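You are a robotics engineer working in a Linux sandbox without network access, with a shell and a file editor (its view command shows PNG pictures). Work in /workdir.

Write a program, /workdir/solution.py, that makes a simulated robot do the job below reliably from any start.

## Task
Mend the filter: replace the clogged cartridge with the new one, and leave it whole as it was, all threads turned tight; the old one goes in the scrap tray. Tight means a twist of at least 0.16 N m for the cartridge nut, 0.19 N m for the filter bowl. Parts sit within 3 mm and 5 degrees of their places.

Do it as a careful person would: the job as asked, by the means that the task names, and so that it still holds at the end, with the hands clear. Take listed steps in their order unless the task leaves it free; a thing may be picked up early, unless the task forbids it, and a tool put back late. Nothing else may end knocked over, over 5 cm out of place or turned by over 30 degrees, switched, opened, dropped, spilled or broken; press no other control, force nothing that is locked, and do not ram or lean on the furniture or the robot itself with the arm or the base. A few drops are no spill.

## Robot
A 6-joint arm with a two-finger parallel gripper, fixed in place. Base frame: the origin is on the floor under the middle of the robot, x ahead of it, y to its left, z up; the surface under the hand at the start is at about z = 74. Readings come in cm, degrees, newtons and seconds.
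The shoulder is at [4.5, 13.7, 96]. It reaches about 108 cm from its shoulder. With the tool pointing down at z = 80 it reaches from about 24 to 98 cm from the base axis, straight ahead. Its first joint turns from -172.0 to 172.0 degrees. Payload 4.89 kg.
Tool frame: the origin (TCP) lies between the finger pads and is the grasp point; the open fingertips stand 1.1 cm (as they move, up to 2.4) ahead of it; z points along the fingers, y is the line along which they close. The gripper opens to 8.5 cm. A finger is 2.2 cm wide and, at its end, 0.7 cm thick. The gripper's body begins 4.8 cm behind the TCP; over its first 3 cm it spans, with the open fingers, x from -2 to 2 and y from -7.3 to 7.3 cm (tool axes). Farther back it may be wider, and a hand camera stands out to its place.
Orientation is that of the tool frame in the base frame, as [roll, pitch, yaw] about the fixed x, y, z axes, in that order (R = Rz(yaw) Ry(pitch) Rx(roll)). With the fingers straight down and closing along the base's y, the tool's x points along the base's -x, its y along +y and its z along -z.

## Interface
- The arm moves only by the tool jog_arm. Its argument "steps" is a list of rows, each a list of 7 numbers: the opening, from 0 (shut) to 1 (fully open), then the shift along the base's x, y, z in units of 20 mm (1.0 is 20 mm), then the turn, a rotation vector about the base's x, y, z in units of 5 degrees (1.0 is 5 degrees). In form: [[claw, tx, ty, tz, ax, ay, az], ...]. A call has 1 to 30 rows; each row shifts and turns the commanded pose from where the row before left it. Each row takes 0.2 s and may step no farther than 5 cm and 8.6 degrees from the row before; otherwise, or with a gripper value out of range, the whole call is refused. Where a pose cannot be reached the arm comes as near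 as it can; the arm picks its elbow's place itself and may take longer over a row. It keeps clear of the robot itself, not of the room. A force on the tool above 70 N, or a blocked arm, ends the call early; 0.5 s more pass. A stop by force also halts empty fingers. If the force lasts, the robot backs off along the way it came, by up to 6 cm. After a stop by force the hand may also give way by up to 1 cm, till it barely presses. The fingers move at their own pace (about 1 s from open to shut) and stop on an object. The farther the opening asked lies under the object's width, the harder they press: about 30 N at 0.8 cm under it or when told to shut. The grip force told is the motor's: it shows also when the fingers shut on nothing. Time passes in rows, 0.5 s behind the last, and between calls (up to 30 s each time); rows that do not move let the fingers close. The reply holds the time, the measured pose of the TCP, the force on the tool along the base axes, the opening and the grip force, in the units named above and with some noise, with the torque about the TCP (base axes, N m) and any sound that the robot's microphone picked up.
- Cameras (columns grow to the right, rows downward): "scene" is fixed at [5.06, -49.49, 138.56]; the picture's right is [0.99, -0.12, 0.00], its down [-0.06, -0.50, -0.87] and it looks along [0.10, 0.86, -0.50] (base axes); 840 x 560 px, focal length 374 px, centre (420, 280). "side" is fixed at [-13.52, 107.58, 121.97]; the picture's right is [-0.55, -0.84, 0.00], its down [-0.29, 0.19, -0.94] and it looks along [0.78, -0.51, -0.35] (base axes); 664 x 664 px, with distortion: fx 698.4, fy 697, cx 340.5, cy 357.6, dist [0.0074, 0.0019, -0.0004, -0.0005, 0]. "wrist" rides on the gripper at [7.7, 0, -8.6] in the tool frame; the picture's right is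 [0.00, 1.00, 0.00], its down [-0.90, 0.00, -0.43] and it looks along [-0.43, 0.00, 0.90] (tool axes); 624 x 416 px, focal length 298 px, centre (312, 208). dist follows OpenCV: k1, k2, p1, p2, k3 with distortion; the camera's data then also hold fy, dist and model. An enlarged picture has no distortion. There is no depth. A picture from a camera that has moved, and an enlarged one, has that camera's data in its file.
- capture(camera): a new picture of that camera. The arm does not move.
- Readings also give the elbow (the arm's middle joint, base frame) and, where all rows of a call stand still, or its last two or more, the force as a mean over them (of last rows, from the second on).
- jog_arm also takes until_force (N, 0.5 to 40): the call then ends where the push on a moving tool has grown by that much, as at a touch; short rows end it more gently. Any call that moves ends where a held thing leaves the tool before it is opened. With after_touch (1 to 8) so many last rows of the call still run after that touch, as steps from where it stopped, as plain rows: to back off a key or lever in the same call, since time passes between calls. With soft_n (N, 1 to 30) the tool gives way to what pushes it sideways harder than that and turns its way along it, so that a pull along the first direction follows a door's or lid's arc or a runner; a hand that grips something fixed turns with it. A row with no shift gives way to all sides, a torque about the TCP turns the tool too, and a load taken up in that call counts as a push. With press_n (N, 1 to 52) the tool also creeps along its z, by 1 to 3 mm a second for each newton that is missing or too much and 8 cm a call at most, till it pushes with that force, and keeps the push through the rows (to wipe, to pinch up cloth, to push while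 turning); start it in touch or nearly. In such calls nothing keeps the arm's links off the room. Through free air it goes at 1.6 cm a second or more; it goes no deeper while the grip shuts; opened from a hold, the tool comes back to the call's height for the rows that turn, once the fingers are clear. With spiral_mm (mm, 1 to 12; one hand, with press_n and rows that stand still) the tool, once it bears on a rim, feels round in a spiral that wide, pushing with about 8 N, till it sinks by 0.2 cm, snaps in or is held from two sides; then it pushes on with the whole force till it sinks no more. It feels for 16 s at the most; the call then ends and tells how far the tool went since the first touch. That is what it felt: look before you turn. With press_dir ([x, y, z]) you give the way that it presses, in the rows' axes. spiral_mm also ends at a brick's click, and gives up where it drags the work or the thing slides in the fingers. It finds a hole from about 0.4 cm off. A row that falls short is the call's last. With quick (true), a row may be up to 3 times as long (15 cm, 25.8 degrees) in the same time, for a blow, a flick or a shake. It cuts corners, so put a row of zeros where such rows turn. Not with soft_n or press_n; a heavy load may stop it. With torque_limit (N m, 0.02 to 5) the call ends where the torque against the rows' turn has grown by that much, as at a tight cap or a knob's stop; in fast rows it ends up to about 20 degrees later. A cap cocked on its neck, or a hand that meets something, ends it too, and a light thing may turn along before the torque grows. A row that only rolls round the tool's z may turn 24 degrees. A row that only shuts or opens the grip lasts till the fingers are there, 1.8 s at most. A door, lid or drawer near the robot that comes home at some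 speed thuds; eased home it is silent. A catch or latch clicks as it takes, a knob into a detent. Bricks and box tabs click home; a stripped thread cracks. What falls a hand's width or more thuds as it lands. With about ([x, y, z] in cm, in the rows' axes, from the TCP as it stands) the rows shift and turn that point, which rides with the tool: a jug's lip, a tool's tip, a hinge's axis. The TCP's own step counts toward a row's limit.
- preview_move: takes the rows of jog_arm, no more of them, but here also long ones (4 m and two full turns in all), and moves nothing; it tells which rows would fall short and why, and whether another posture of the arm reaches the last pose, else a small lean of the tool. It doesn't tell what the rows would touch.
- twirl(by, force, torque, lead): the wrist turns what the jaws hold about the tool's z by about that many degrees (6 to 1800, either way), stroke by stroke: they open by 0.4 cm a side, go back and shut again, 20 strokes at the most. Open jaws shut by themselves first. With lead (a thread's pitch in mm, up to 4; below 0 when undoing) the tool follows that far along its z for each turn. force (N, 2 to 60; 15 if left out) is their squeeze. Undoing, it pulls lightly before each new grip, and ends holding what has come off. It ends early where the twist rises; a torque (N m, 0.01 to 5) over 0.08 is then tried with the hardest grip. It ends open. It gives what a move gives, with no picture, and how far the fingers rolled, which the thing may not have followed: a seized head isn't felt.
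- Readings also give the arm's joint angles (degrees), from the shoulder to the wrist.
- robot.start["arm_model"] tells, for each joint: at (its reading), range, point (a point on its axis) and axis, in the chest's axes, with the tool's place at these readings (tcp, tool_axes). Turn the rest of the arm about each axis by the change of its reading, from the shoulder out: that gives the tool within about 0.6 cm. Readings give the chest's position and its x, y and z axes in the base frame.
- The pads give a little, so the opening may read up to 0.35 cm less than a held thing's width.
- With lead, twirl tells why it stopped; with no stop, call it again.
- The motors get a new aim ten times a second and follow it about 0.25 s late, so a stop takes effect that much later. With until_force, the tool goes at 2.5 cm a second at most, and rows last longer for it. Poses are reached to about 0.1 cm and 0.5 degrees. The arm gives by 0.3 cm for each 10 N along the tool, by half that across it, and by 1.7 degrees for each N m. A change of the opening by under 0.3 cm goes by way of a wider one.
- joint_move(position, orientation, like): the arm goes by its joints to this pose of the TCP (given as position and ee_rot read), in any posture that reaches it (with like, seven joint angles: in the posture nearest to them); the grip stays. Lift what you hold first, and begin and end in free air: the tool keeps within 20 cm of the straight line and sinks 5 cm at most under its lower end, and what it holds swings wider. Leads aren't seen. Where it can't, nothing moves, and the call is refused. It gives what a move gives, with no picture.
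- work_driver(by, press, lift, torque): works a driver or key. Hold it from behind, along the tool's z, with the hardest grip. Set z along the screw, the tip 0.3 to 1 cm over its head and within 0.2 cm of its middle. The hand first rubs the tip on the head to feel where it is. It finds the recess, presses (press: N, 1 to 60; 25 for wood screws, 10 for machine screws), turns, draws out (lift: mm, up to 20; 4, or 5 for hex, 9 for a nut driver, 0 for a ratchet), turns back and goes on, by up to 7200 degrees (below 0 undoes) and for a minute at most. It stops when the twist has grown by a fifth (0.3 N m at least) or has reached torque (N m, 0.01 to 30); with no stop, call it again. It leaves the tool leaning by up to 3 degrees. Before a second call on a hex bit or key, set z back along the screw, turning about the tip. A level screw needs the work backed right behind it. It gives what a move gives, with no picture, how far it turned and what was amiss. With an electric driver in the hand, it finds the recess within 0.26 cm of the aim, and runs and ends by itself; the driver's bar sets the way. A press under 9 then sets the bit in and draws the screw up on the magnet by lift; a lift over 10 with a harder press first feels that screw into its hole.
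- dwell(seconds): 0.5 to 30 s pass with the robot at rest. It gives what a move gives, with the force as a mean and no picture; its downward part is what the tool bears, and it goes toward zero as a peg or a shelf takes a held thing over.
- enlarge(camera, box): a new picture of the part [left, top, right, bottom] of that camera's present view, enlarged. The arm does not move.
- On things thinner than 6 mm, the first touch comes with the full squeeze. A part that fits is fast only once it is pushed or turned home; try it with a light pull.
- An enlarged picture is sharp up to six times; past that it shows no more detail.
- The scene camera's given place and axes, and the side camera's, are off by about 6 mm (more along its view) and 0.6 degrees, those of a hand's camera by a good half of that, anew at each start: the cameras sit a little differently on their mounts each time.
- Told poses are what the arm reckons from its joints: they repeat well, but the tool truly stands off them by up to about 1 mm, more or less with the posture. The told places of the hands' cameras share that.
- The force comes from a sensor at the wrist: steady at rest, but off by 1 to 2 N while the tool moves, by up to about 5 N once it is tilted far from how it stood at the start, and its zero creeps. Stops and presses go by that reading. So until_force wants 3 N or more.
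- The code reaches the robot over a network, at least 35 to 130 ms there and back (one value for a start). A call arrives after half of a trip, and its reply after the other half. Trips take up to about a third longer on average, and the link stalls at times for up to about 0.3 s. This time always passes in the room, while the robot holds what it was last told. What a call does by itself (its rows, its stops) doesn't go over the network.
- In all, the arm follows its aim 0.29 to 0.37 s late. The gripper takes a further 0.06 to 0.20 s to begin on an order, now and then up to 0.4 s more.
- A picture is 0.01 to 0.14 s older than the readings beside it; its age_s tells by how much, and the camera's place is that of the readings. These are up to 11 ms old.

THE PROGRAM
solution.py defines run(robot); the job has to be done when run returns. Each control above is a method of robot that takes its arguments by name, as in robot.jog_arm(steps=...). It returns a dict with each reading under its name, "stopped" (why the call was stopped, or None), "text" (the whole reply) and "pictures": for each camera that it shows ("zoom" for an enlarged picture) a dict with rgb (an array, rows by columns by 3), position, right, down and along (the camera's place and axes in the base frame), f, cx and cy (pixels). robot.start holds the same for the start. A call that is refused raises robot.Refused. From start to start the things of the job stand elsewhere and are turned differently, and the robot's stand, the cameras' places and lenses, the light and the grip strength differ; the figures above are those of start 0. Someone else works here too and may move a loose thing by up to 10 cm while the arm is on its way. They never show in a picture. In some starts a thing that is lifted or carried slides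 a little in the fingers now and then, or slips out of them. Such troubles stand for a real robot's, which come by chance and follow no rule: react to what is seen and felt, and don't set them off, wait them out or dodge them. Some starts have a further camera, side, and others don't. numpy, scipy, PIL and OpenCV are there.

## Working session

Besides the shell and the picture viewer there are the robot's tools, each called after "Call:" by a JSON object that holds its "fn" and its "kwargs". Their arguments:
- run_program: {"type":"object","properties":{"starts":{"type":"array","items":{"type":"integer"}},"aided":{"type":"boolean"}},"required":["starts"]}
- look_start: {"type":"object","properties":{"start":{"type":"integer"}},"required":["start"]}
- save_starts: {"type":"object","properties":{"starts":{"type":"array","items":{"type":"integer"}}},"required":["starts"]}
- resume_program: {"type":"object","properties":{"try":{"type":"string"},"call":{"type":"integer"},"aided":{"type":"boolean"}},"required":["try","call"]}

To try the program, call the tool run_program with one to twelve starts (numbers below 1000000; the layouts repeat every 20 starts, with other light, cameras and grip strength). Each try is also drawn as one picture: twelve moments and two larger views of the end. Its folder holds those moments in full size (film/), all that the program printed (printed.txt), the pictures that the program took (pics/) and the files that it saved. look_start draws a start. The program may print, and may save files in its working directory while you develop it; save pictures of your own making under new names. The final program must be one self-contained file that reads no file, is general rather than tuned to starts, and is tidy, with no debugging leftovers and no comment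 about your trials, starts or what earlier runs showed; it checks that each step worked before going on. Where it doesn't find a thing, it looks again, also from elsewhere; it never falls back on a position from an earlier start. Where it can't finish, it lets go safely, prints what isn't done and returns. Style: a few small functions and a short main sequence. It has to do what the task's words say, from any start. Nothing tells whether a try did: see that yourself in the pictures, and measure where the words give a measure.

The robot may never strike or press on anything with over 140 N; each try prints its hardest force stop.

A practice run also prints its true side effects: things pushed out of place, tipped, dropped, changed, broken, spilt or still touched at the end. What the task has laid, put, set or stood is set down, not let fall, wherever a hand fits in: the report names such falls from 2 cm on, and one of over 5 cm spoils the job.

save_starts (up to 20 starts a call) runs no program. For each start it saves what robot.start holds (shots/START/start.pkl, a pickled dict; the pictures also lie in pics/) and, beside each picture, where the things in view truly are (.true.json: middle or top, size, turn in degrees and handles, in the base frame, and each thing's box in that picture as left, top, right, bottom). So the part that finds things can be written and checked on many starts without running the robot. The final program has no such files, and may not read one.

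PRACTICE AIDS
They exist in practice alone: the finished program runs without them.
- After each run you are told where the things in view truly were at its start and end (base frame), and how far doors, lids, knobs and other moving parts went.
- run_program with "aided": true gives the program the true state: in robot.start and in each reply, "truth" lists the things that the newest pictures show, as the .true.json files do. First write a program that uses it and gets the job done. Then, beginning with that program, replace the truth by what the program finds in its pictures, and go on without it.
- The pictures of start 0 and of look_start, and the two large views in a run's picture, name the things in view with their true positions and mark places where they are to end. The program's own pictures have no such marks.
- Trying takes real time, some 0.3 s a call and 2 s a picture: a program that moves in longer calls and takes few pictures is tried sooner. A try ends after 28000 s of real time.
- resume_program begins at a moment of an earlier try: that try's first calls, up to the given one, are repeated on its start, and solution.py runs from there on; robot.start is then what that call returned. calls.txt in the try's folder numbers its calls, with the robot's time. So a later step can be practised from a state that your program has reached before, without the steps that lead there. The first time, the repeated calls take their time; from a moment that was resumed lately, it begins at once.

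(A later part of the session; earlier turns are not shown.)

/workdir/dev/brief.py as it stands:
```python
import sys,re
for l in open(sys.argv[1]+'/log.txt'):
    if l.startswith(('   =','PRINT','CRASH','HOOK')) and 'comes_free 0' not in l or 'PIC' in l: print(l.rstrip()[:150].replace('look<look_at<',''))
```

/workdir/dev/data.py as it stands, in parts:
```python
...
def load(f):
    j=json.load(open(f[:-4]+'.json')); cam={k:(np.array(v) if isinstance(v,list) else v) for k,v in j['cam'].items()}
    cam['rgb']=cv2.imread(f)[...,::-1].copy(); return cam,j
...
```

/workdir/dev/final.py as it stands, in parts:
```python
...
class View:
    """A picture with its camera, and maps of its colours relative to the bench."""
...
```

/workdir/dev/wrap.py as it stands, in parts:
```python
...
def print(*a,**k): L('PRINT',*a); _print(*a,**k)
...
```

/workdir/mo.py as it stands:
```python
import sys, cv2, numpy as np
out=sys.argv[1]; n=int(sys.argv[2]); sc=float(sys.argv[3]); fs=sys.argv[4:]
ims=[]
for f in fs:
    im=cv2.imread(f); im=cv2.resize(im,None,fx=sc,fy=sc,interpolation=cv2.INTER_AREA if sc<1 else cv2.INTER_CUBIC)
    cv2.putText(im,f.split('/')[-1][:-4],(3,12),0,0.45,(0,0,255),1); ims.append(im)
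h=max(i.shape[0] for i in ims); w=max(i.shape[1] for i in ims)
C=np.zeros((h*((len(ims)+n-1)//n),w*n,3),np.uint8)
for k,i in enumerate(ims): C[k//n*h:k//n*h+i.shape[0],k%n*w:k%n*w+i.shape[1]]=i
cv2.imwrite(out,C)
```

```bash
cd /workdir && python dev/brief.py runs/020_start25; ls runs/020_start25 runs/020_start25/* | head -80
```

```text
3  look<find_block<find_filter PIC
   = find_box [0.69, [77.0, 40.97], None] cpu0.0
5  look<find_block<find_filter PIC
   = find_box [0.88, [77.58, 41.58], None] cpu0.0
7  look<find_block<find_filter PIC
   = find_box [0.88, [76.64, 42.02], None] cpu0.0
   = find_filter [77.11, 41.8] cpu0.2
   = feel_axis [77.1, 41.71] cpu0.0
29 filterbowl look<search<free_spot PIC
   = find_spot [1.0, [60.2, 41.03], None] cpu0.0
   = comes_free 1.0 cpu0.0
75 filterbowl look<see_below<park PIC
   = find_part [0.82, [59.91, 40.56], [0.0, 0.0, 1.0]] cpu0.3
77 cnut look<search<free_spot PIC
   = find_spot [1.01, [73.77, 24.2], None] cpu0.0
   = comes_free 1.0 cpu0.0
150 cnut look<see_below<park PIC
   = find_part [0.94, [73.81, 24.34], [0.0, 0.0, 1.0]] cpu0.3
152 cloggedc look<search<remove PIC
   = find_box [1.0, [66.24, 62.63], None] cpu0.0
161 cloggedc look<scrap<remove PIC
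   = find_box [0.92, [66.77, 62.28], None] cpu0.0
170 cloggedc look<search<scrap PIC
   = find_box [1.0, [66.61, 62.18], None] cpu0.0
172 newc look<search<pick_up PIC
   = find_part [0.94, [71.18, 35.45], [0.0, 0.0, 1.0]] cpu0.5
174 newc look<see_below<pick_up PIC
   = find_part [1.0, [71.45, 35.72], [0.0, 0.0, 1.0]] cpu0.5
176 newc look<see_below<pick_up PIC
   = find_part [0.96, [71.42, 35.85], [0.0, 0.0, 1.0]] cpu0.3
   = top_is_at 1.0 cpu0.0
197 cnut look<search<pick_up PIC
   = find_part [0.96, [73.74, 23.99], [0.0, 0.0, 1.0]] cpu0.4
199 cnut look<see_below<pick_up PIC
   = find_part [1.0, [73.92, 24.2], [0.0, 0.0, 1.0]] cpu0.2
201 cnut look<see_below<pick_up PIC
   = find_part [0.07, [72.51, 16.09], [0.0, 0.0, 1.0]] cpu0.2
PRINT cartridge nut: it is not where it was
204 cnut look<search<pick_up PIC
   = find_part [0.74, [111.09, 45.98], [-0.26, 0.97, 0.0]] cpu0.3
206 cnut look<see_below<pick_up PIC
   = find_part [0.71, [108.39, 45.5], [-0.26, 0.97, 0.0]] cpu0.5
PRINT cartridge nut: it is not where it was
208 cnut look<search<pick_up PIC
   = find_part [0.91, [72.64, 15.09], [0.0, 0.0, 1.0]] cpu0.5
210 cnut look<see_below<pick_up PIC
   = find_part [0.89, [72.8, 14.68], [0.0, 0.0, 1.0]] cpu0.6
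212 cnut look<see_below<pick_up PIC
   = find_part [0.86, [73.08, 14.89], [0.0, 0.0, 1.0]] cpu0.7
PRINT cartridge nut: the fingers did not close on it
221 cnut look<search<pick_up PIC
   = find_part [0.88, [72.65, 14.98], [0.26, 0.97, 0.0]] cpu0.6
223 cnut look<see_below<pick_up PIC
   = find_part [0.9, [72.87, 14.85], [0.0, 0.0, 1.0]] cpu0.7
225 cnut look<see_below<pick_up PIC
   = find_part [0.84, [73.24, 14.92], [0.0, 0.0, 1.0]] cpu0.8
PRINT cartridge nut: the fingers did not close on it
234 cnut look<search<pick_up PIC
   = find_part [0.9, [72.82, 15.19], [0.0, 0.0, 1.0]] cpu0.5
236 cnut look<see_below<pick_up PIC
   = find_part [0.91, [73.04, 14.72], [0.0, 0.0, 1.0]] cpu0.6
238 cnut look<see_below<pick_up PIC
   = find_part [0.94, [72.98, 14.86], [0.0, 0.0, 1.0]] cpu0.8
PRINT cartridge nut: the fingers did not close on it
247 cnut look<search<pick_up PIC
   = find_part [0.85, [72.51, 15.1], [0.26, 0.97, 0.0]] cpu0.6
249 cnut look<see_below<pick_up PIC
   = find_part [0.86, [72.84, 14.78], [0.0, 0.0, 1.0]] cpu0.7
251 cnut look<see_below<pick_up PIC
   = find_part [0.85, [73.01, 14.79], [0.0, 0.0, 1.0]] cpu0.8
PRINT cartridge nut: the fingers did not close on it
260 cnut look<search<pick_up PIC
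   = find_part [0.89, [72.8, 15.16], [0.0, 0.0, 1.0]] cpu0.6
262 cnut look<see_below<pick_up PIC
   = find_part [0.87, [72.9, 14.95], [0.0, 0.0, 1.0]] cpu0.6
264 cnut look<see_below<pick_up PIC
   = find_part [0.96, [73.05, 14.86], [0.0, 0.0, 1.0]] cpu0.9
PRINT cartridge nut: the fingers did not close on it
273 cnut look<search<pick_up PIC
   = find_part [0.92, [72.87, 15.1], [0.0, 0.0, 1.0]] cpu0.7
275 cnut look<see_below<pick_up PIC
   = find_part [0.91, [73.01, 14.94], [0.0, 0.0, 1.0]] cpu0.7
277 cnut look<see_below<pick_up PIC
   = find_part [0.91, [73.0, 14.71], [0.0, 0.0, 1.0]] cpu0.7
PRINT cartridge nut: the fingers did not close on it
286 cnut look<search<pick_up PIC
   = find_part [0.91, [72.78, 15.2], [0.0, 0.0, 1.0]] cpu0.7
288 cnut look<see_below<pick_up PIC
   = find_part [0.9, [73.06, 14.84], [0.0, 0.0, 1.0]] cpu0.5
290 cnut look<see_below<pick_up PIC
   = find_part [0.94, [73.2, 14.79], [0.0, 0.0, 1.0]] cpu0.7
PRINT cartridge nut: the fingers did not close on it
299 cnut look<search<pick_up PIC
   = find_part [0.93, [72.74, 15.15], [0.0, 0.0, 1.0]] cpu0.7
301 cnut look<see_below<pick_up PIC
   = find_part [0.94, [72.92, 14.83], [0.0, 0.0, 1.0]] cpu0.6
303 cnut look<see_below<pick_up PIC
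   = find_part [0.96, [73.03, 14.77], [0.0, 0.0, 1.0]] cpu0.8
PRINT cartridge nut: the fingers did not close on it
PRINT Stopped: the cartridge nut does not go to its place. Not done: install the cartridge nut, install the filter bowl
runs/020_start25/calls.txt
runs/020_start25/film.png
runs/020_start25/log.txt
runs/020_start25/printed.txt
runs/020_start25/solution.py
runs/020_start25/v_003_find_block_.json
runs/020_start25/v_003_find_block_.png
runs/020_start25/v_005_find_block_.json
runs/020_start25/v_005_find_block_.png
runs/020_start25/v_007_find_block_.json
runs/020_start25/v_007_find_block_.png
runs/020_start25/v_029_search_filterbowl.json
runs/020_start25/v_029_search_filterbowl.png
runs/020_start25/v_075_see_below_filterbowl.json
runs/020_start25/v_075_see_below_filterbowl.png
runs/020_start25/v_077_search_cnut.json
runs/020_start25/v_077_search_cnut.png
runs/020_start25/v_150_see_below_cnut.json
runs/020_start25/v_150_see_below_cnut.png
runs/020_start25/v_152_search_cloggedc.json
runs/020_start25/v_152_search_cloggedc.png
runs/020_start25/v_161_scrap_cloggedc.json
runs/020_start25/v_161_scrap_cloggedc.png
runs/020_start25/v_170_search_cloggedc.json
runs/020_start25/v_170_search_cloggedc.png
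runs/020_start25/v_172_search_newc.json
runs/020_start25/v_172_search_newc.png
runs/020_start25/v_174_see_below_newc.json
runs/020_start25/v_174_see_below_newc.png
runs/020_start25/v_176_see_below_newc.json
runs/020_start25/v_176_see_below_newc.png
runs/020_start25/v_197_search_cnut.json
runs/020_start25/v_197_search_cnut.png
runs/020_start25/v_199_see_below_cnut.json
runs/020_start25/v_199_see_below_cnut.png
runs/020_start25/v_201_see_below_cnut.json
runs/020_start25/v_201_see_below_cnut.png
runs/020_start25/v_204_search_cnut.json
runs/020_start25/v_204_search_cnut.png
runs/020_start25/v_206_see_below_cnut.json
runs/020_start25/v_206_see_below_cnut.png
runs/020_start25/v_208_search_cnut.json
runs/020_start25/v_208_search_cnut.png
runs/020_start25/v_210_see_below_cnut.json
runs/020_start25/v_210_see_below_cnut.png
runs/020_start25/v_212_see_below_cnut.json
runs/020_start25/v_212_see_below_cnut.png
runs/020_start25/v_221_search_cnut.json
runs/020_start25/v_221_search_cnut.png
runs/020_start25/v_223_see_below_cnut.json
runs/020_start25/v_223_see_below_cnut.png
runs/020_start25/v_225_see_below_cnut.json
runs/020_start25/v_225_see_below_cnut.png
runs/020_start25/v_234_search_cnut.json
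runs/020_start25/v_234_search_cnut.png
runs/020_start25/v_236_see_below_cnut.json
runs/020_start25/v_236_see_below_cnut.png
runs/020_start25/v_238_see_below_cnut.json
runs/020_start25/v_238_see_below_cnut.png
runs/020_start25/v_247_search_cnut.json
runs/020_start25/v_247_search_cnut.png
runs/020_start25/v_249_see_below_cnut.json
runs/020_start25/v_249_see_below_cnut.png
runs/020_start25/v_251_see_below_cnut.json
runs/020_start25/v_251_see_below_cnut.png
runs/020_start25/v_260_search_cnut.json
runs/020_start25/v_260_search_cnut.png
runs/020_start25/v_262_see_below_cnut.json
runs/020_start25/v_262_see_below_cnut.png
runs/020_start25/v_264_see_below_cnut.json
runs/020_start25/v_264_see_below_cnut.png
runs/020_start25/v_273_search_cnut.json
runs/020_start25/v_273_search_cnut.png
runs/020_start25/v_275_see_below_cnut.json
runs/020_start25/v_275_see_below_cnut.png
runs/020_start25/v_277_see_below_cnut.json
runs/020_start25/v_277_see_below_cnut.png
runs/020_start25/v_286_search_cnut.json
runs/020_start25/v_286_search_cnut.png
runs/020_start25/v_288_see_below_cnut.json
```

```bash
cd /workdir && awk '$1>=194 && $1<=234' runs/020_start25/log.txt | cut -c1-260; python mo.py m.png 3 1 runs/020_start25/v_{199,201,204,208,210,212}_*.png
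```

```text
194 cnut travel<overlook<search t350.9 p[77.14, 41.7, 89.88] r[-179.9, 0.0, -11.6] F[0.1, -0.1, 0.6] Tz-0.01 w1.91 g0
195 cnut travel<overlook<search t355.3 p[73.82, 24.21, 106.01] r[180.0, 0.2, -161.9] F[-0.2, 0.9, 1.1] Tz0.0 w1.91 g0
196 cnut open<look<search t357.2 p[73.85, 24.25, 106.05] r[180.0, 0.1, -161.9] F[-0.19, 0.29, 1.29] Tz0.0 w8.46 g0
197 cnut look<search<pick_up PIC
198 cnut travel<pick_up<fetch t359.7 p[73.83, 24.02, 89.88] r[179.8, 0.2, -121.9] F[0.8, 0.3, 1.3] Tz0.0 w8.46 g0
199 cnut look<see_below<pick_up PIC
200 cnut lower<pick_up<fetch t365.3 p[73.87, 24.05, 78.89] r[179.8, 0.2, -122.0] F[-0.1, 1.0, 1.5] Tz0.01 w8.46 g0
201 cnut look<see_below<pick_up PIC
202 cnut travel<overlook<search t367.8 p[73.83, 24.02, 89.93] r[180.0, -0.1, -122.0] F[-0.1, 0.3, 0.8] Tz-0.02 w8.46 g0
203 cnut travel<overlook<search t369.9 p[73.79, 24.0, 106.08] r[-179.9, 0.3, -161.9] F[0.5, 0.5, 1.0] Tz-0.02 w8.46 g0
204 cnut look<search<pick_up PIC
205 cnut travel<pick_up<fetch t372.7 p[87.69, 32.17, 100.0] r[-179.9, 0.1, -145.4] F[-0.1, 0.9, 1.2] Tz0.0 w8.46 g0 out of reach, approached as far as the arm can: row 8 (row 8: joint 3 at its end (1 is at the shoulder); short
206 cnut look<see_below<pick_up PIC
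207 cnut travel<overlook<search t377.2 p[55.94, 19.08, 116.09] r[180.0, 0.3, 174.5] F[0.0, 1.8, 0.9] Tz-0.01 w8.46 g0
208 cnut look<search<pick_up PIC
209 cnut travel<pick_up<fetch t380.5 p[49.14, 1.22, 100.08] r[-179.8, 0.2, -156.0] F[-0.2, 0.9, 0.4] Tz0.01 w8.46 g0
210 cnut look<see_below<pick_up PIC
211 cnut lower<pick_up<fetch t386.5 p[49.12, 1.26, 89.04] r[-180.0, 0.2, -156.0] F[0.0, -0.4, 0.8] Tz0.01 w8.46 g0
212 cnut look<see_below<pick_up PIC
213 cnut pick_up<fetch<install t388.1 p[49.63, 1.08, 89.07] r[-180.0, 0.2, -156.0] F[-0.1, 0.9, 0.4] Tz-0.01 w8.46 g0
214 cnut open<grip_crosswise<pick_up t389.6 p[49.63, 1.08, 89.06] r[-180.0, 0.2, -156.0] F[0.27, 0.6, 0.85] Tz0.0 w4.88 g0
215 cnut lower<grip_crosswise<pick_up t391.3 p[49.61, 1.08, 86.75] r[-180.0, 0.2, -156.0] F[-0.1, 0.2, 1.1] Tz0.02 w4.88 g0
216 cnut open<take<grip_crosswise t392.7 p[49.61, 1.08, 86.75] r[-180.0, 0.2, -156.0] F[-0.13, 0.57, 1.3] Tz0.02 w0.0 g32
217 cnut open<take<grip_crosswise t394.2 p[49.61, 1.08, 86.75] r[-180.0, 0.2, -156.0] F[-0.05, 0.52, 1.12] Tz0.02 w4.84 g0
218 cnut travel<overlook<search t396.7 p[49.63, 1.04, 100.08] r[-180.0, 0.2, -156.0] F[0.3, 0.9, 0.1] Tz-0.01 w4.84 g0
219 cnut travel<overlook<search t398.7 p[49.19, 1.31, 116.22] r[179.9, 0.2, 164.2] F[-0.2, 0.4, 0.3] Tz-0.01 w4.84 g0
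220 cnut open<look<search t400.2 p[49.19, 1.31, 116.22] r[179.9, 0.1, 164.2] F[-0.41, 0.53, 0.81] Tz0.0 w8.5 g0
221 cnut look<search<pick_up PIC
222 cnut travel<pick_up<fetch t403.0 p[49.16, 1.07, 100.11] r[-179.8, 0.2, -156.1] F[0.4, 1.1, 1.8] Tz0.01 w8.5 g0
223 cnut look<see_below<pick_up PIC
224 cnut lower<pick_up<fetch t409.1 p[49.21, 1.13, 88.99] r[-179.9, 0.1, -156.2] F[-0.6, 0.3, 0.8] Tz0.02 w8.5 g0
225 cnut look<see_below<pick_up PIC
226 cnut pick_up<fetch<install t410.8 p[49.77, 1.07, 89.04] r[-179.9, 0.0, -156.2] F[0.3, 0.4, 0.6] Tz-0.01 w8.5 g0
227 cnut open<grip_crosswise<pick_up t412.3 p[49.77, 1.07, 89.03] r[-179.9, 0.1, -156.2] F[0.22, 0.66, 0.76] Tz0.01 w4.84 g0
228 cnut lower<grip_crosswise<pick_up t413.9 p[49.75, 1.07, 86.81] r[-179.9, 0.1, -156.2] F[0.1, 0.8, 0.9] Tz0.02 w4.84 g0
229 cnut open<take<grip_crosswise t415.4 p[49.75, 1.07, 86.81] r[-179.9, 0.1, -156.2] F[0.26, 0.7, 0.79] Tz0.01 w0.0 g32
230 cnut open<take<grip_crosswise t417.3 p[49.75, 1.07, 86.81] r[-179.9, 0.1, -156.2] F[0.43, 0.81, 0.67] Tz0.01 w4.88 g0
231 cnut travel<overlook<search t419.7 p[49.78, 1.07, 100.19] r[-179.8, 0.1, -156.2] F[0.9, 0.2, 1.2] Tz0.01 w4.88 g0
232 cnut travel<overlook<search t421.8 p[49.1, 1.17, 116.21] r[180.0, 0.1, 164.1] F[-0.5, -0.5, 0.6] Tz-0.01 w4.88 g0
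233 cnut open<look<search t423.3 p[49.1, 1.17, 116.21] r[180.0, 0.1, 164.1] F[-0.1, -0.24, 0.96] Tz-0.01 w8.46 g0
234 cnut look<search<pick_up PIC
```

View /workdir/m.png

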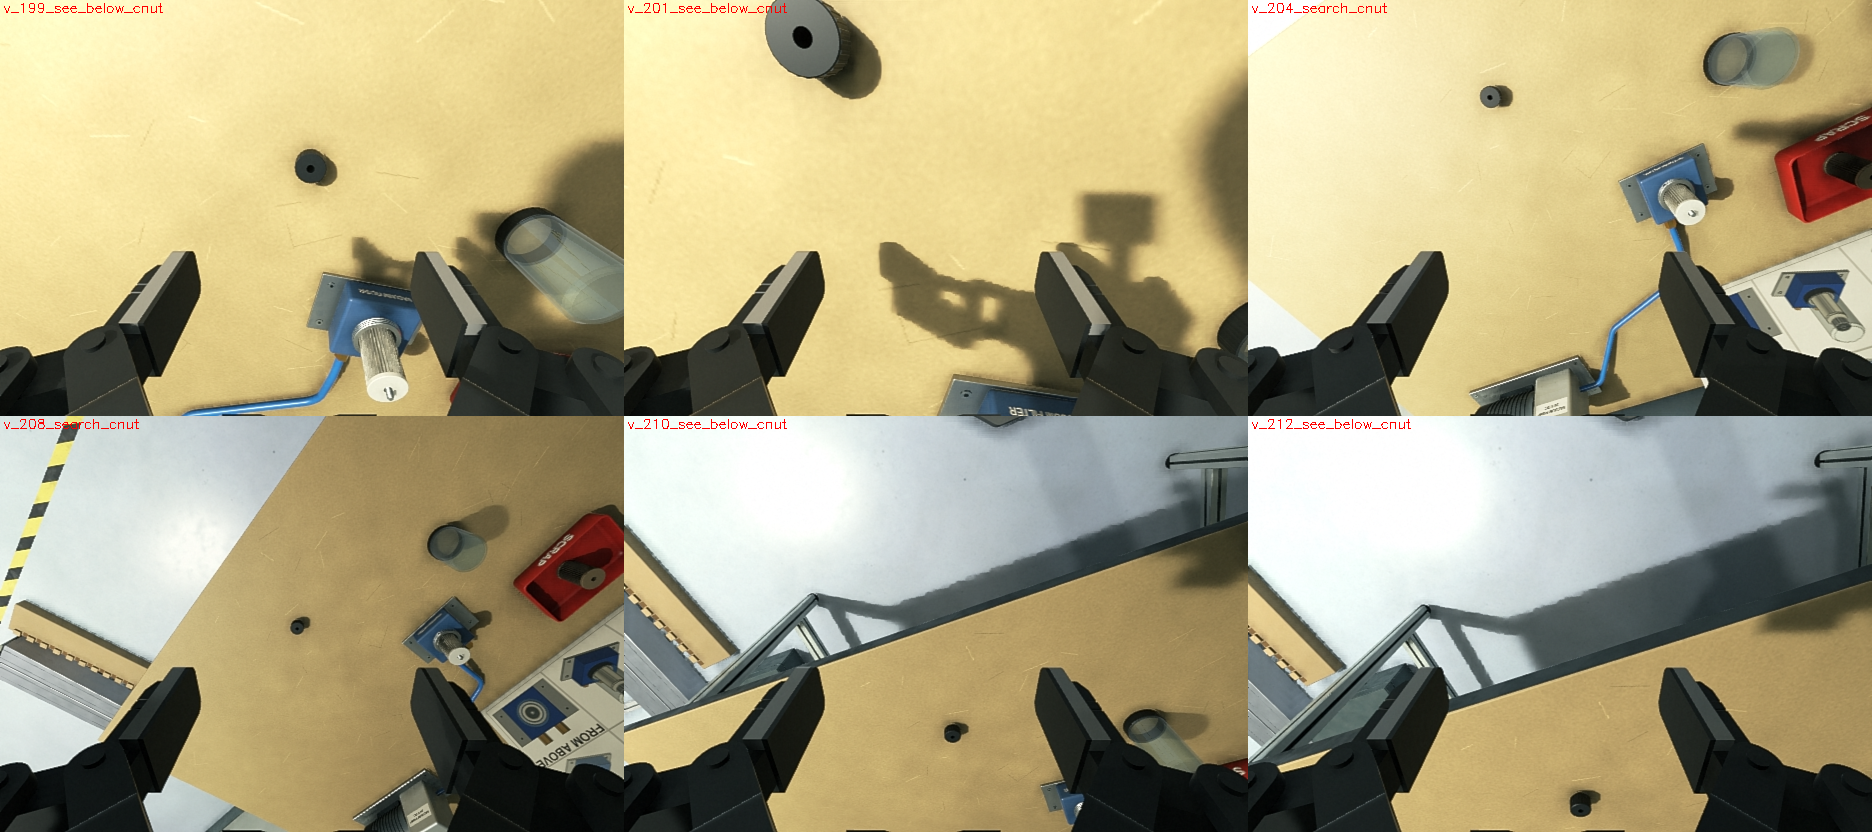

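```bash
cd /workdir && cat dev/shown.py dev/evalp.py dev/data.py; grep -n "^205\|^204\|^206" runs/020_start25/calls.txt | cut -c1-600; python dev/brief.py runs/020_start31
```

```text
from data import *
from f2 import *
import sys
rows=[]
for a in sys.argv[1:]:
    f,p=a.split(':'); part={'new':NEW,'nut':NUT,'bowl':BOWL,'old':OLD}[p]
    cam,j=load(glob.glob('/workdir/runs/'+f+'*png')[0]); v=View(cam,0,j['w'])
    s=v.find_part(part,[(np.zeros(2),1)]); c=np.r_[s.xy,74+(part.height if s.axis[2] else part.width)/2]; px=v.pixels(c)
    pix=np.argwhere(np.ones((30,30)))-15+px; C=v.points(pix,part.height/2); fits=v.match(part,C,UP); cs=C[fits.argmax()]
    h=int(max(part.height,2.6)*0.75*v.focal/np.linalg.norm(c-v.eye))+6; K=240/(2*h); M=np.array([[K,0,(h-px[0])*K],[0,K,(h-px[1])*K]])
    ims=[cv2.warpAffine(np.ascontiguousarray(i),M,(240,240),flags=cv2.INTER_CUBIC) for i in (np.uint8(255*(cam['rgb'][...,::-1]/255)**0.6),np.uint8(np.dstack([v.solid*200]*3)))]
    for cc,ax,col in ((c,s.axis,(0,0,255)),(cs,UP,(0,255,0))):
        P=v.pixels(cc+np.vstack([rim(part,ax),rim(part,-ax)])); P=(P@M[:,:2].T+M[:,2]).astype(np.int32); cv2.polylines(ims[1],[cv2.convexHull(P)],True,col,1)
    cv2.putText(ims[0],f'{s.fit:.2f} up{fits.max():.2f} {f[-5:]}',(2,14),0,0.5,(255,0,0),1); rows.append(np.hstack(ims))
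while len(rows)%3: rows.append(rows[0]*0)
cv2.imwrite('../m.png',np.vstack([np.hstack(rows[i:i+3]) for i in range(0,len(rows),3)]))
from data import *
import sys,importlib; m=importlib.import_module(sys.argv[1]); globals().update(vars(m))
LY=np.c_[heading(np.arange(0, 180, 15)), np.zeros(12)]
for tag,part in (('_cartridge',NEW),('_nut',NUT),('_bowl',BOWL)):
  for kind in ('over','hover'):
    R=[]
    for f in files('_'+kind+tag):
        cam,j=load(f); v=View(cam,0,j['w']); t=np.array(j['truth'][part.name]['centre']); px=v.pixels(t)
        if j['truth'][part.name]['tilt']>10: continue
        pix=np.argwhere(np.ones((14,14)))*2-14+px
        up=v.match(part,v.points(pix,part.height/2),UP).max(); ly=max(v.match(part,v.points(pix,part.width/2),a).max() for a in LY)
        oth=[(np.array(j['truth'][p.name]['centre'][:2]),p.width/2+(1 if p is OLD else 0)) for p in (BOWL,NUT,OLD,NEW) if p!=part]+[(t[:2],3.5),(np.array(j['truth']['scrap']['top'][:2])+[10.6,-20.5],3.5)]
        s=v.find_part(part,oth); R.append((up,up-ly,s.fit))
        if up<0.7 or up-ly<-0.05 or s.fit>0.6: print('  ',f[14:],f'up{up:.2f} ly{ly:.2f} false{s.fit:.2f}',s.fit and v.pixels(np.r_[s.xy,76]).round())
    R=np.array(R); print('==',part.name,kind,len(R),*[f"{n}{np.percentile(R[:,i],[0,10,50,90,100]).round(2).tolist()}" for i,n in enumerate(('up','margin','false'))])
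import os, glob, json, cv2, numpy as np
def load(f):
    j=json.load(open(f[:-4]+'.json')); cam={k:(np.array(v) if isinstance(v,list) else v) for k,v in j['cam'].items()}
    cam['rgb']=cv2.imread(f)[...,::-1].copy(); return cam,j
def files(*pats): return sorted(f for p in pats for f in glob.glob(f'/workdir/runs/0[1-9]*/v_*{p}.png') if os.path.exists(f[:-4]+'.json'))
def proj(cam,P):
    d=np.asarray(P)-cam['position']; z=d@cam['along']
    return np.stack([cam['cx']+cam['f']*(d@cam['right'])/z,cam['cy']+cam['f']*(d@cam['down'])/z],-1)
204:204 370.1 s capture
205:205 372.7 s jog_arm
206:206 372.8 s capture
3  look<find_block<find_filter PIC
   = find_box [0.95, [67.01, 52.63], None] cpu0.0
5  look<find_block<find_filter PIC
   = find_box [0.94, [66.42, 52.82], None] cpu0.0
7  look<find_block<find_filter PIC
   = find_box [0.97, [66.95, 51.97], None] cpu0.0
   = find_filter [66.68, 52.4] cpu0.1
   = feel_axis [66.51, 52.29] cpu0.0
29 filterbowl look<search<free_spot PIC
   = find_spot [1.0, [60.52, 38.95], None] cpu0.0
   = comes_free 1.0 cpu0.0
75 filterbowl look<see_below<park PIC
   = find_part [0.71, [60.85, 39.13], [0.0, 0.0, 1.0]] cpu0.4
77 cnut look<search<free_spot PIC
   = find_spot [1.05, [45.66, 58.17], None] cpu0.0
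   = comes_free 1.0 cpu0.0
151 cnut look<see_below<park PIC
   = find_part [0.92, [45.57, 58.43], [0.0, 0.0, 1.0]] cpu0.3
153 cloggedc look<search<remove PIC
   = find_box [0.97, [56.09, 72.75], None] cpu0.0
PRINT clogged cartridge: it slipped out of the fingers
165 cloggedc look<search<pick_up PIC
   = find_part [0.75, [59.38, 59.34], [0.0, 0.0, 1.0]] cpu0.4
167 cloggedc look<see_below<pick_up PIC
   = find_part [0.62, [59.04, 59.16], [0.0, 0.0, 1.0]] cpu0.3
169 cloggedc look<see_below<pick_up PIC
   = find_part [0.5, [58.32, 59.27], [0.0, 0.0, 1.0]] cpu0.3
PRINT clogged cartridge: the fingers did not pass it
176 cloggedc look<search<pick_up PIC
   = find_part [0.77, [59.77, 58.63], [0.0, 0.0, 1.0]] cpu0.4
178 cloggedc look<see_below<pick_up PIC
   = find_part [0.56, [58.97, 59.1], [0.0, 0.0, 1.0]] cpu0.4
180 cloggedc look<see_below<pick_up PIC
   = find_part [0.49, [58.32, 59.15], [0.0, 0.0, 1.0]] cpu0.4
PRINT clogged cartridge: the fingers did not close on it
189 cloggedc look<search<pick_up PIC
   = find_part [0.66, [60.42, 60.36], [0.0, 0.0, 1.0]] cpu0.3
191 cloggedc look<search<pick_up PIC
   = find_part [0.57, [61.82, 60.73], [0.0, 0.0, 1.0]] cpu0.4
193 cloggedc look<search<pick_up PIC
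   = find_part [0.65, [60.52, 60.95], [0.0, 0.0, 1.0]] cpu0.4
195 cloggedc look<search<pick_up PIC
   = find_part [0.39, [60.57, 60.01], [1.0, 0.0, 0.0]] cpu0.2
197 cloggedc look<search<pick_up PIC
   = find_part [0.66, [60.69, 60.38], [0.0, 0.0, 1.0]] cpu0.4
199 cloggedc look<search<pick_up PIC
   = find_part [0.25, [60.79, 60.67], [0.87, 0.5, 0.0]] cpu0.4
201 cloggedc look<search<pick_up PIC
   = find_part [0.59, [60.07, 61.22], [0.0, 0.0, 1.0]] cpu0.3
203 cloggedc look<see_below<pick_up PIC
   = find_part [0.52, [59.77, 60.7], [0.0, 0.0, 1.0]] cpu0.4
205 cloggedc look<see_below<pick_up PIC
   = find_part [0.54, [60.5, 60.5], [-0.5, 0.87, 0.0]] cpu0.4
PRINT clogged cartridge: the fingers did not close on it
214 cloggedc look<search<pick_up PIC
   = find_part [0.62, [60.73, 60.7], [0.0, 0.0, 1.0]] cpu0.3
216 cloggedc look<search<pick_up PIC
   = find_part [0.64, [61.26, 61.04], [0.0, 0.0, 1.0]] cpu0.4
218 cloggedc look<search<pick_up PIC
   = find_part [0.65, [60.83, 61.72], [0.0, 0.0, 1.0]] cpu0.5
220 cloggedc look<search<pick_up PIC
   = find_part [0.29, [77.62, 59.6], [0.97, -0.26, -0.0]] cpu0.2
222 cloggedc look<search<pick_up PIC
   = find_part [0.61, [60.83, 60.87], [0.0, 0.0, 1.0]] cpu0.5
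224 cloggedc look<search<pick_up PIC
   = find_part [0.21, [61.4, 60.54], [1.0, 0.0, 0.0]] cpu0.5
226 cloggedc look<search<pick_up PIC
   = find_part [0.65, [60.9, 61.91], [0.0, 0.0, 1.0]] cpu0.4
228 cloggedc look<see_below<pick_up PIC
   = find_part [0.57, [60.81, 61.15], [0.87, -0.5, -0.0]] cpu0.4
230 cloggedc look<search<free_spot PIC
   = find_spot [1.0, [68.01, 22.74], None] cpu0.0
PRINT clogged cartridge: it lay on its side
251 cloggedc look<search<pick_up PIC
   = find_part [0.31, [61.32, 52.91], [0.71, -0.71, -0.0]] cpu0.4
253 cloggedc look<search<pick_up PIC
   = find_part [0.32, [68.26, 47.17], [0.87, 0.5, 0.0]] cpu0.3
255 cloggedc look<search<pick_up PIC
   = find_part [0.14, [68.74, 24.75], [0.0, 0.0, 1.0]] cpu0.5
257 cloggedc look<search<pick_up PIC
   = find_part [0.29, [68.79, 23.75], [-0.26, 0.97, 0.0]] cpu0.5
259 cloggedc look<search<pick_up PIC
   = find_part [0.3, [67.9, 47.27], [0.71, -0.71, -0.0]] cpu0.3
261 cloggedc look<search<pick_up PIC
   = find_part [0.3, [68.57, 22.91], [0.0, 0.0, 1.0]] cpu0.6
263 cloggedc look<search<pick_up PIC
   = find_part [0.25, [45.28, 18.0], [0.71, -0.71, -0.0]] cpu0.4
PRINT Stopped: cannot see the clogged cartridge. Not done: remove the clogged cartridge, install the new cartridge, install the cartridge nut, install
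```

```bash
cd /workdir && awk '$1>=152 && $1<=188' runs/020_start31/log.txt | cut -c1-240; python mo.py m.png 3 1 runs/020_start31/v_{165,167,169,176,189,191,203,205,228}_*.png
```

```text
152 cloggedc travel<overlook<search t296.0 p[66.51, 52.24, 106.04] r[180.0, 0.1, -141.8] F[0.1, 0.3, 0.1] Tz-0.02 w8.52 g0
153 cloggedc look<search<remove PIC
154 cloggedc travel<take_off<fetch t298.3 p[66.54, 52.27, 89.93] r[180.0, 0.1, -141.7] F[0.2, 0.2, 0.1] Tz-0.02 w8.52 g0
155 cloggedc open<grip_mounted<take_off t299.9 p[66.54, 52.27, 89.91] r[180.0, 0.1, -141.7] F[0.07, 0.24, 0.3] Tz-0.01 w5.04 g0
156 cloggedc grip_mounted<take_off<fetch t300.9 p[66.54, 52.27, 89.91] r[180.0, 0.1, -141.7] F[0.1, 0.24, 0.38] Tz0.0 w5.04 g0
157 cloggedc grip_mounted<take_off<fetch t301.8 p[66.54, 52.28, 89.91] r[-180.0, 0.1, -148.8] F[-0.4, 0.5, 0.2] Tz-0.01 w5.04 g0
158 cloggedc lower<grip_mounted<take_off t305.8 p[66.56, 52.28, 82.12] r[-180.0, 0.1, -148.8] F[0.3, 0.1, 0.5] Tz-0.01 w5.04 g0
159 cloggedc open<take<grip_mounted t307.4 p[66.55, 52.27, 82.12] r[-180.0, 0.1, -148.8] F[0.25, 0.21, 0.5] Tz-0.01 w3.28 g37
160 cloggedc travel<scrap<remove t309.6 p[66.53, 52.27, 92.12] r[-180.0, 0.1, -148.8] F[0.3, 0.2, -0.3] Tz-0.03 w3.28 g37
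161 cloggedc travel<scrap<remove t312.1 p[58.17, 68.58, 92.12] r[-179.9, -0.1, -131.9] F[-0.7, 0.8, -1.2] Tz0.0 w0.0 g30 heard: thud stopped in row 10: the held thing left the tool; the commanded pose is now the measured one
162 cloggedc travel<scrap<remove t315.8 p[58.4, 68.41, 92.23] r[-179.8, -0.1, -132.1] F[-0.03, 0.43, -0.04] Tz-0.02 w0.0 g30
163 cloggedc travel<overlook<search t317.8 p[55.77, 65.4, 105.97] r[-179.8, 0.2, -130.6] F[0.2, 0.2, -0.3] Tz-0.04 w0.0 g30
164 cloggedc open<look<search t320.0 p[55.78, 65.4, 105.95] r[-179.8, 0.2, -130.6] F[0.1, 0.21, -0.08] Tz-0.02 w8.52 g0
165 cloggedc look<search<pick_up PIC
166 cloggedc travel<pick_up<fetch t322.9 p[59.32, 59.3, 89.72] r[-179.9, -0.2, 175.2] F[-0.4, 0.7, 0.4] Tz-0.02 w8.52 g0
167 cloggedc look<see_below<pick_up PIC
168 cloggedc lower<pick_up<fetch t327.1 p[59.29, 59.37, 82.44] r[-179.9, -0.1, 175.3] F[-0.2, 0.1, 0.6] Tz0.0 w8.52 g0
169 cloggedc look<see_below<pick_up PIC
170 cloggedc pick_up<fetch<remove t328.5 p[58.26, 59.27, 82.45] r[-179.9, -0.1, 175.2] F[0.2, -0.1, -0.1] Tz-0.02 w8.52 g0
171 cloggedc open<grip_crosswise<pick_up t329.9 p[58.26, 59.28, 82.46] r[-179.9, -0.1, 174.7] F[0.44, 0.12, -0.24] Tz-0.02 w5.84 g0
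172 cloggedc lower<grip_crosswise<pick_up t332.6 p[58.29, 59.24, 78.94] r[-179.8, -0.1, 174.7] F[-0.3, -0.1, 1.0] Tz-0.02 w5.84 g1 stopped in row 8: the force on the tool changed by as much as was asked; the commanded pose now lies on the r
173 cloggedc travel<overlook<search t335.0 p[58.23, 59.29, 89.9] r[-180.0, -0.1, 174.7] F[-0.2, -0.1, -0.4] Tz-0.04 w5.84 g0
174 cloggedc travel<overlook<search t337.1 p[59.23, 59.35, 105.98] r[179.9, 0.0, -135.0] F[0.2, 0.6, -0.4] Tz-0.03 w5.84 g0
175 cloggedc open<look<search t338.5 p[59.21, 59.33, 105.98] r[179.9, 0.1, -134.9] F[0.16, 0.19, -0.05] Tz-0.02 w8.52 g0
176 cloggedc look<search<pick_up PIC
177 cloggedc travel<pick_up<fetch t341.2 p[59.66, 58.62, 89.86] r[179.9, -0.1, 174.6] F[0.4, 0.2, 0.3] Tz-0.02 w8.52 g0
178 cloggedc look<see_below<pick_up PIC
179 cloggedc lower<pick_up<fetch t345.6 p[59.7, 58.65, 82.53] r[179.9, 0.0, 174.6] F[0.2, -0.1, 0.1] Tz-0.02 w8.52 g0
180 cloggedc look<see_below<pick_up PIC
181 cloggedc pick_up<fetch<remove t347.0 p[58.29, 59.08, 82.54] r[179.9, 0.0, 174.6] F[0.1, 0.1, 0.1] Tz-0.03 w8.52 g0
182 cloggedc open<grip_crosswise<pick_up t348.6 p[58.21, 59.2, 82.57] r[179.9, 0.0, 174.6] F[0.19, 0.25, -0.03] Tz-0.03 w5.84 g0
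183 cloggedc lower<grip_crosswise<pick_up t351.0 p[58.27, 59.2, 78.88] r[180.0, 0.0, 174.6] F[0.0, 0.0, 2.9] Tz-0.02 w5.84 g1
184 cloggedc open<take<grip_crosswise t352.9 p[58.32, 59.29, 79.65] r[179.4, 0.3, 174.7] F[-0.36, 0.16, 12.1] Tz0.0 w0.0 g26
185 cloggedc open<take<grip_crosswise t355.6 p[58.31, 59.29, 79.68] r[179.4, 0.3, 174.7] F[0.23, 0.16, 0.02] Tz-0.03 w5.8 g0
186 cloggedc travel<overlook<search t357.9 p[58.23, 59.15, 90.01] r[179.7, -0.1, 174.7] F[0.1, 0.3, 0.1] Tz-0.03 w5.8 g0
187 cloggedc travel<overlook<search t360.4 p[59.66, 58.69, 106.09] r[179.9, 0.1, -135.5] F[0.6, 0.4, -0.2] Tz-0.05 w5.8 g0
188 cloggedc open<look<search t362.0 p[59.65, 58.69, 106.06] r[179.9, 0.1, -135.5] F[0.15, 0.16, -0.2] Tz-0.04 w8.48 g0
```

View /workdir/m.png

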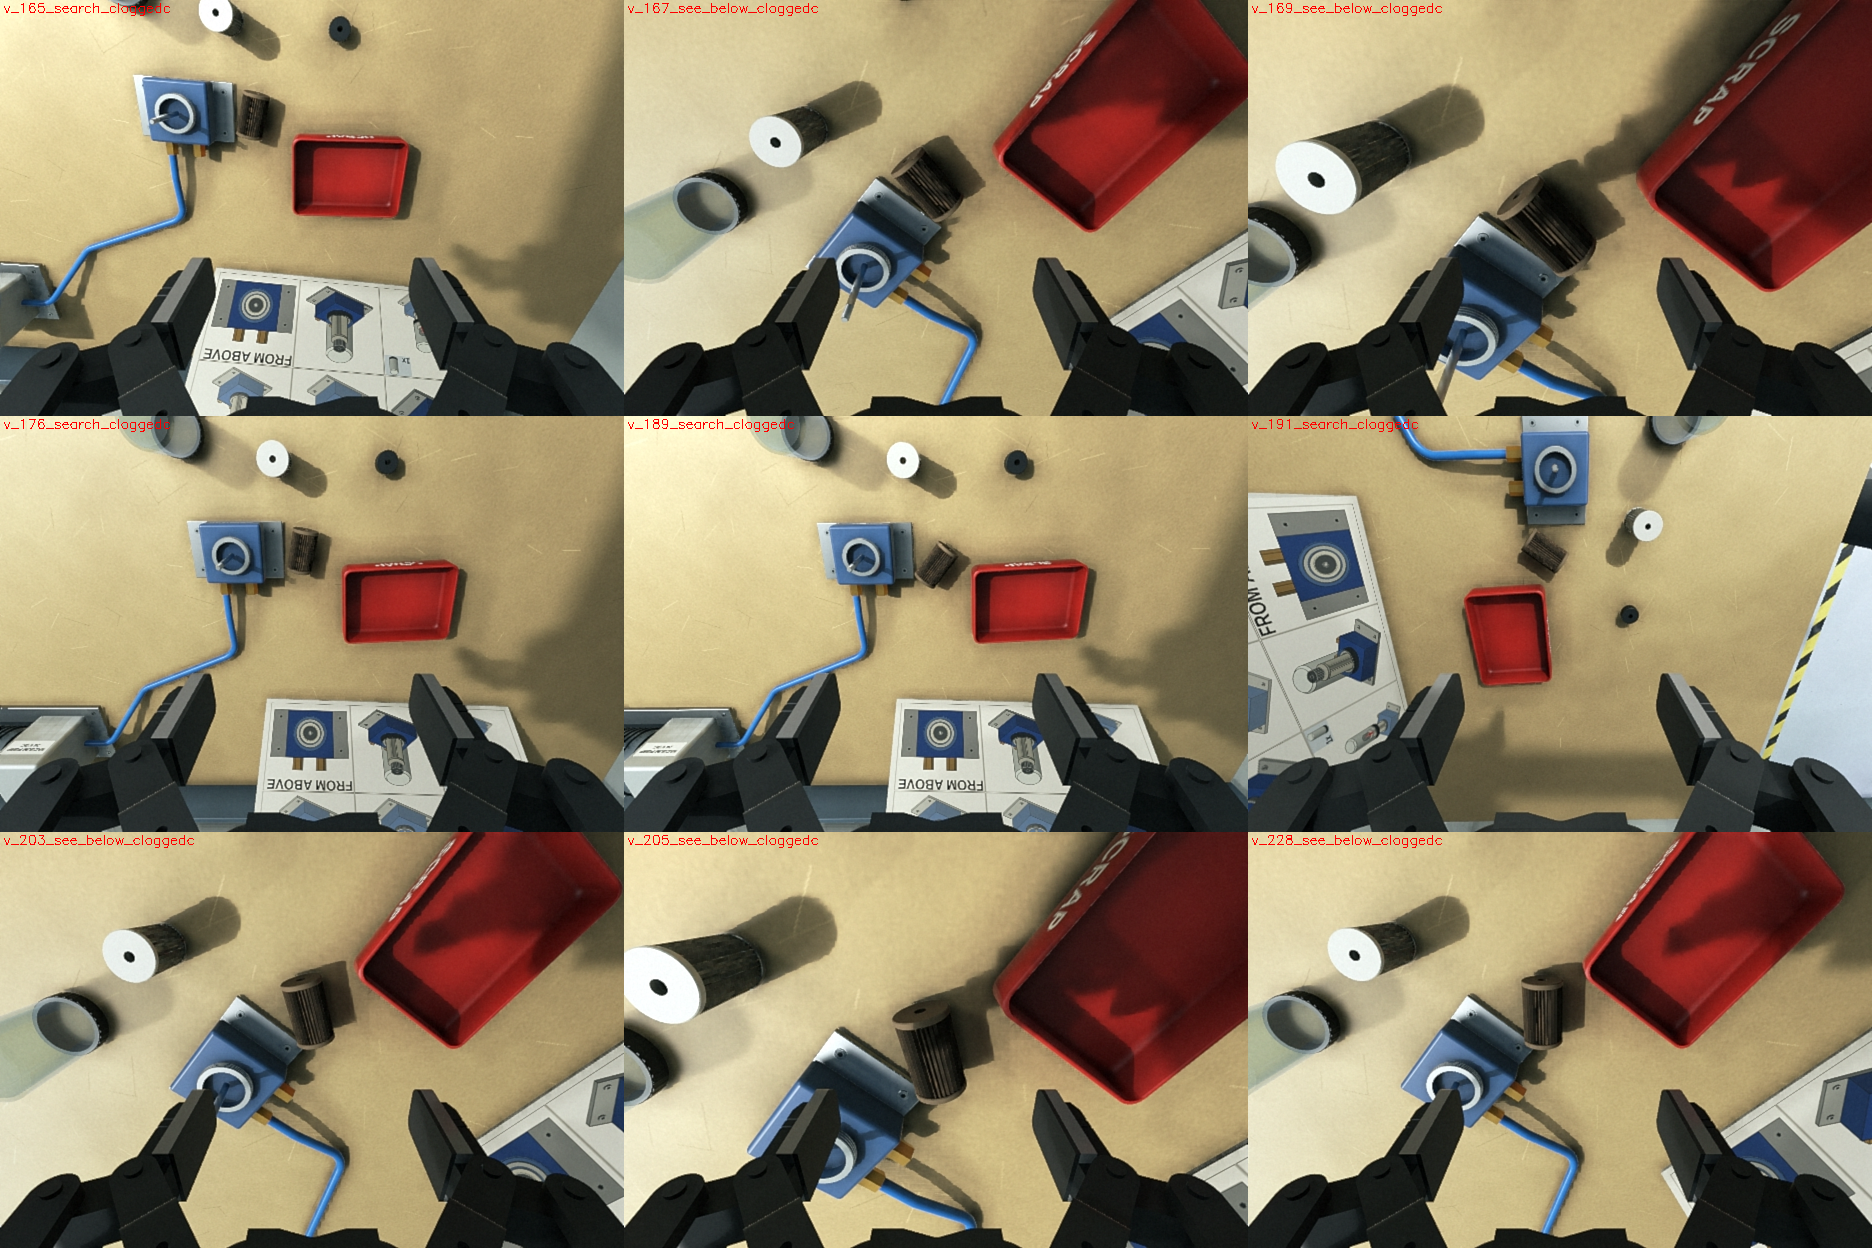

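```bash
cd /workdir/dev && cat > t1.py <<'E'
from data import *
from final import *
import sys
rows=[]
for f in ['020_start31/v_165','020_start31/v_167','020_start31/v_205','020_start31/v_251','020_start31/v_255','020_start31/v_257']:
    cam,j=load(glob.glob('/workdir/runs/'+f+'*png')[0]); v=View(cam,0,j['w'])
    smooth = cv2.GaussianBlur(cam['rgb'].astype(np.float32), (0, 0), 1.2)
    r,g,b=np.log(smooth+4).transpose(2,0,1)
    bare=abs(v.cool)<0.2
    k=np.median((r-g)[bare]/(r-b)[bare])
    hue=(r-g)-k*(r-b)
    print(f,k,np.median((r-b)[bare]))
    rows.append(np.hstack([cam['rgb'][...,::-1],np.dstack([np.uint8(np.clip(128+hue*800,0,255))]*3),np.dstack([np.uint8(v.solid*255)]*3)]))
cv2.imwrite('../m.png',np.vstack(rows)[::1,::1])
E
python t1.py
```

```text
020_start31/v_165 0.23391978 0.43199492
020_start31/v_167 0.21078257 0.38728666
020_start31/v_205 0.21529923 0.3880477
020_start31/v_251 0.21766052 0.42442226
020_start31/v_255 0.26443997 0.43735266
020_start31/v_257 0.25699106 0.45311093
```

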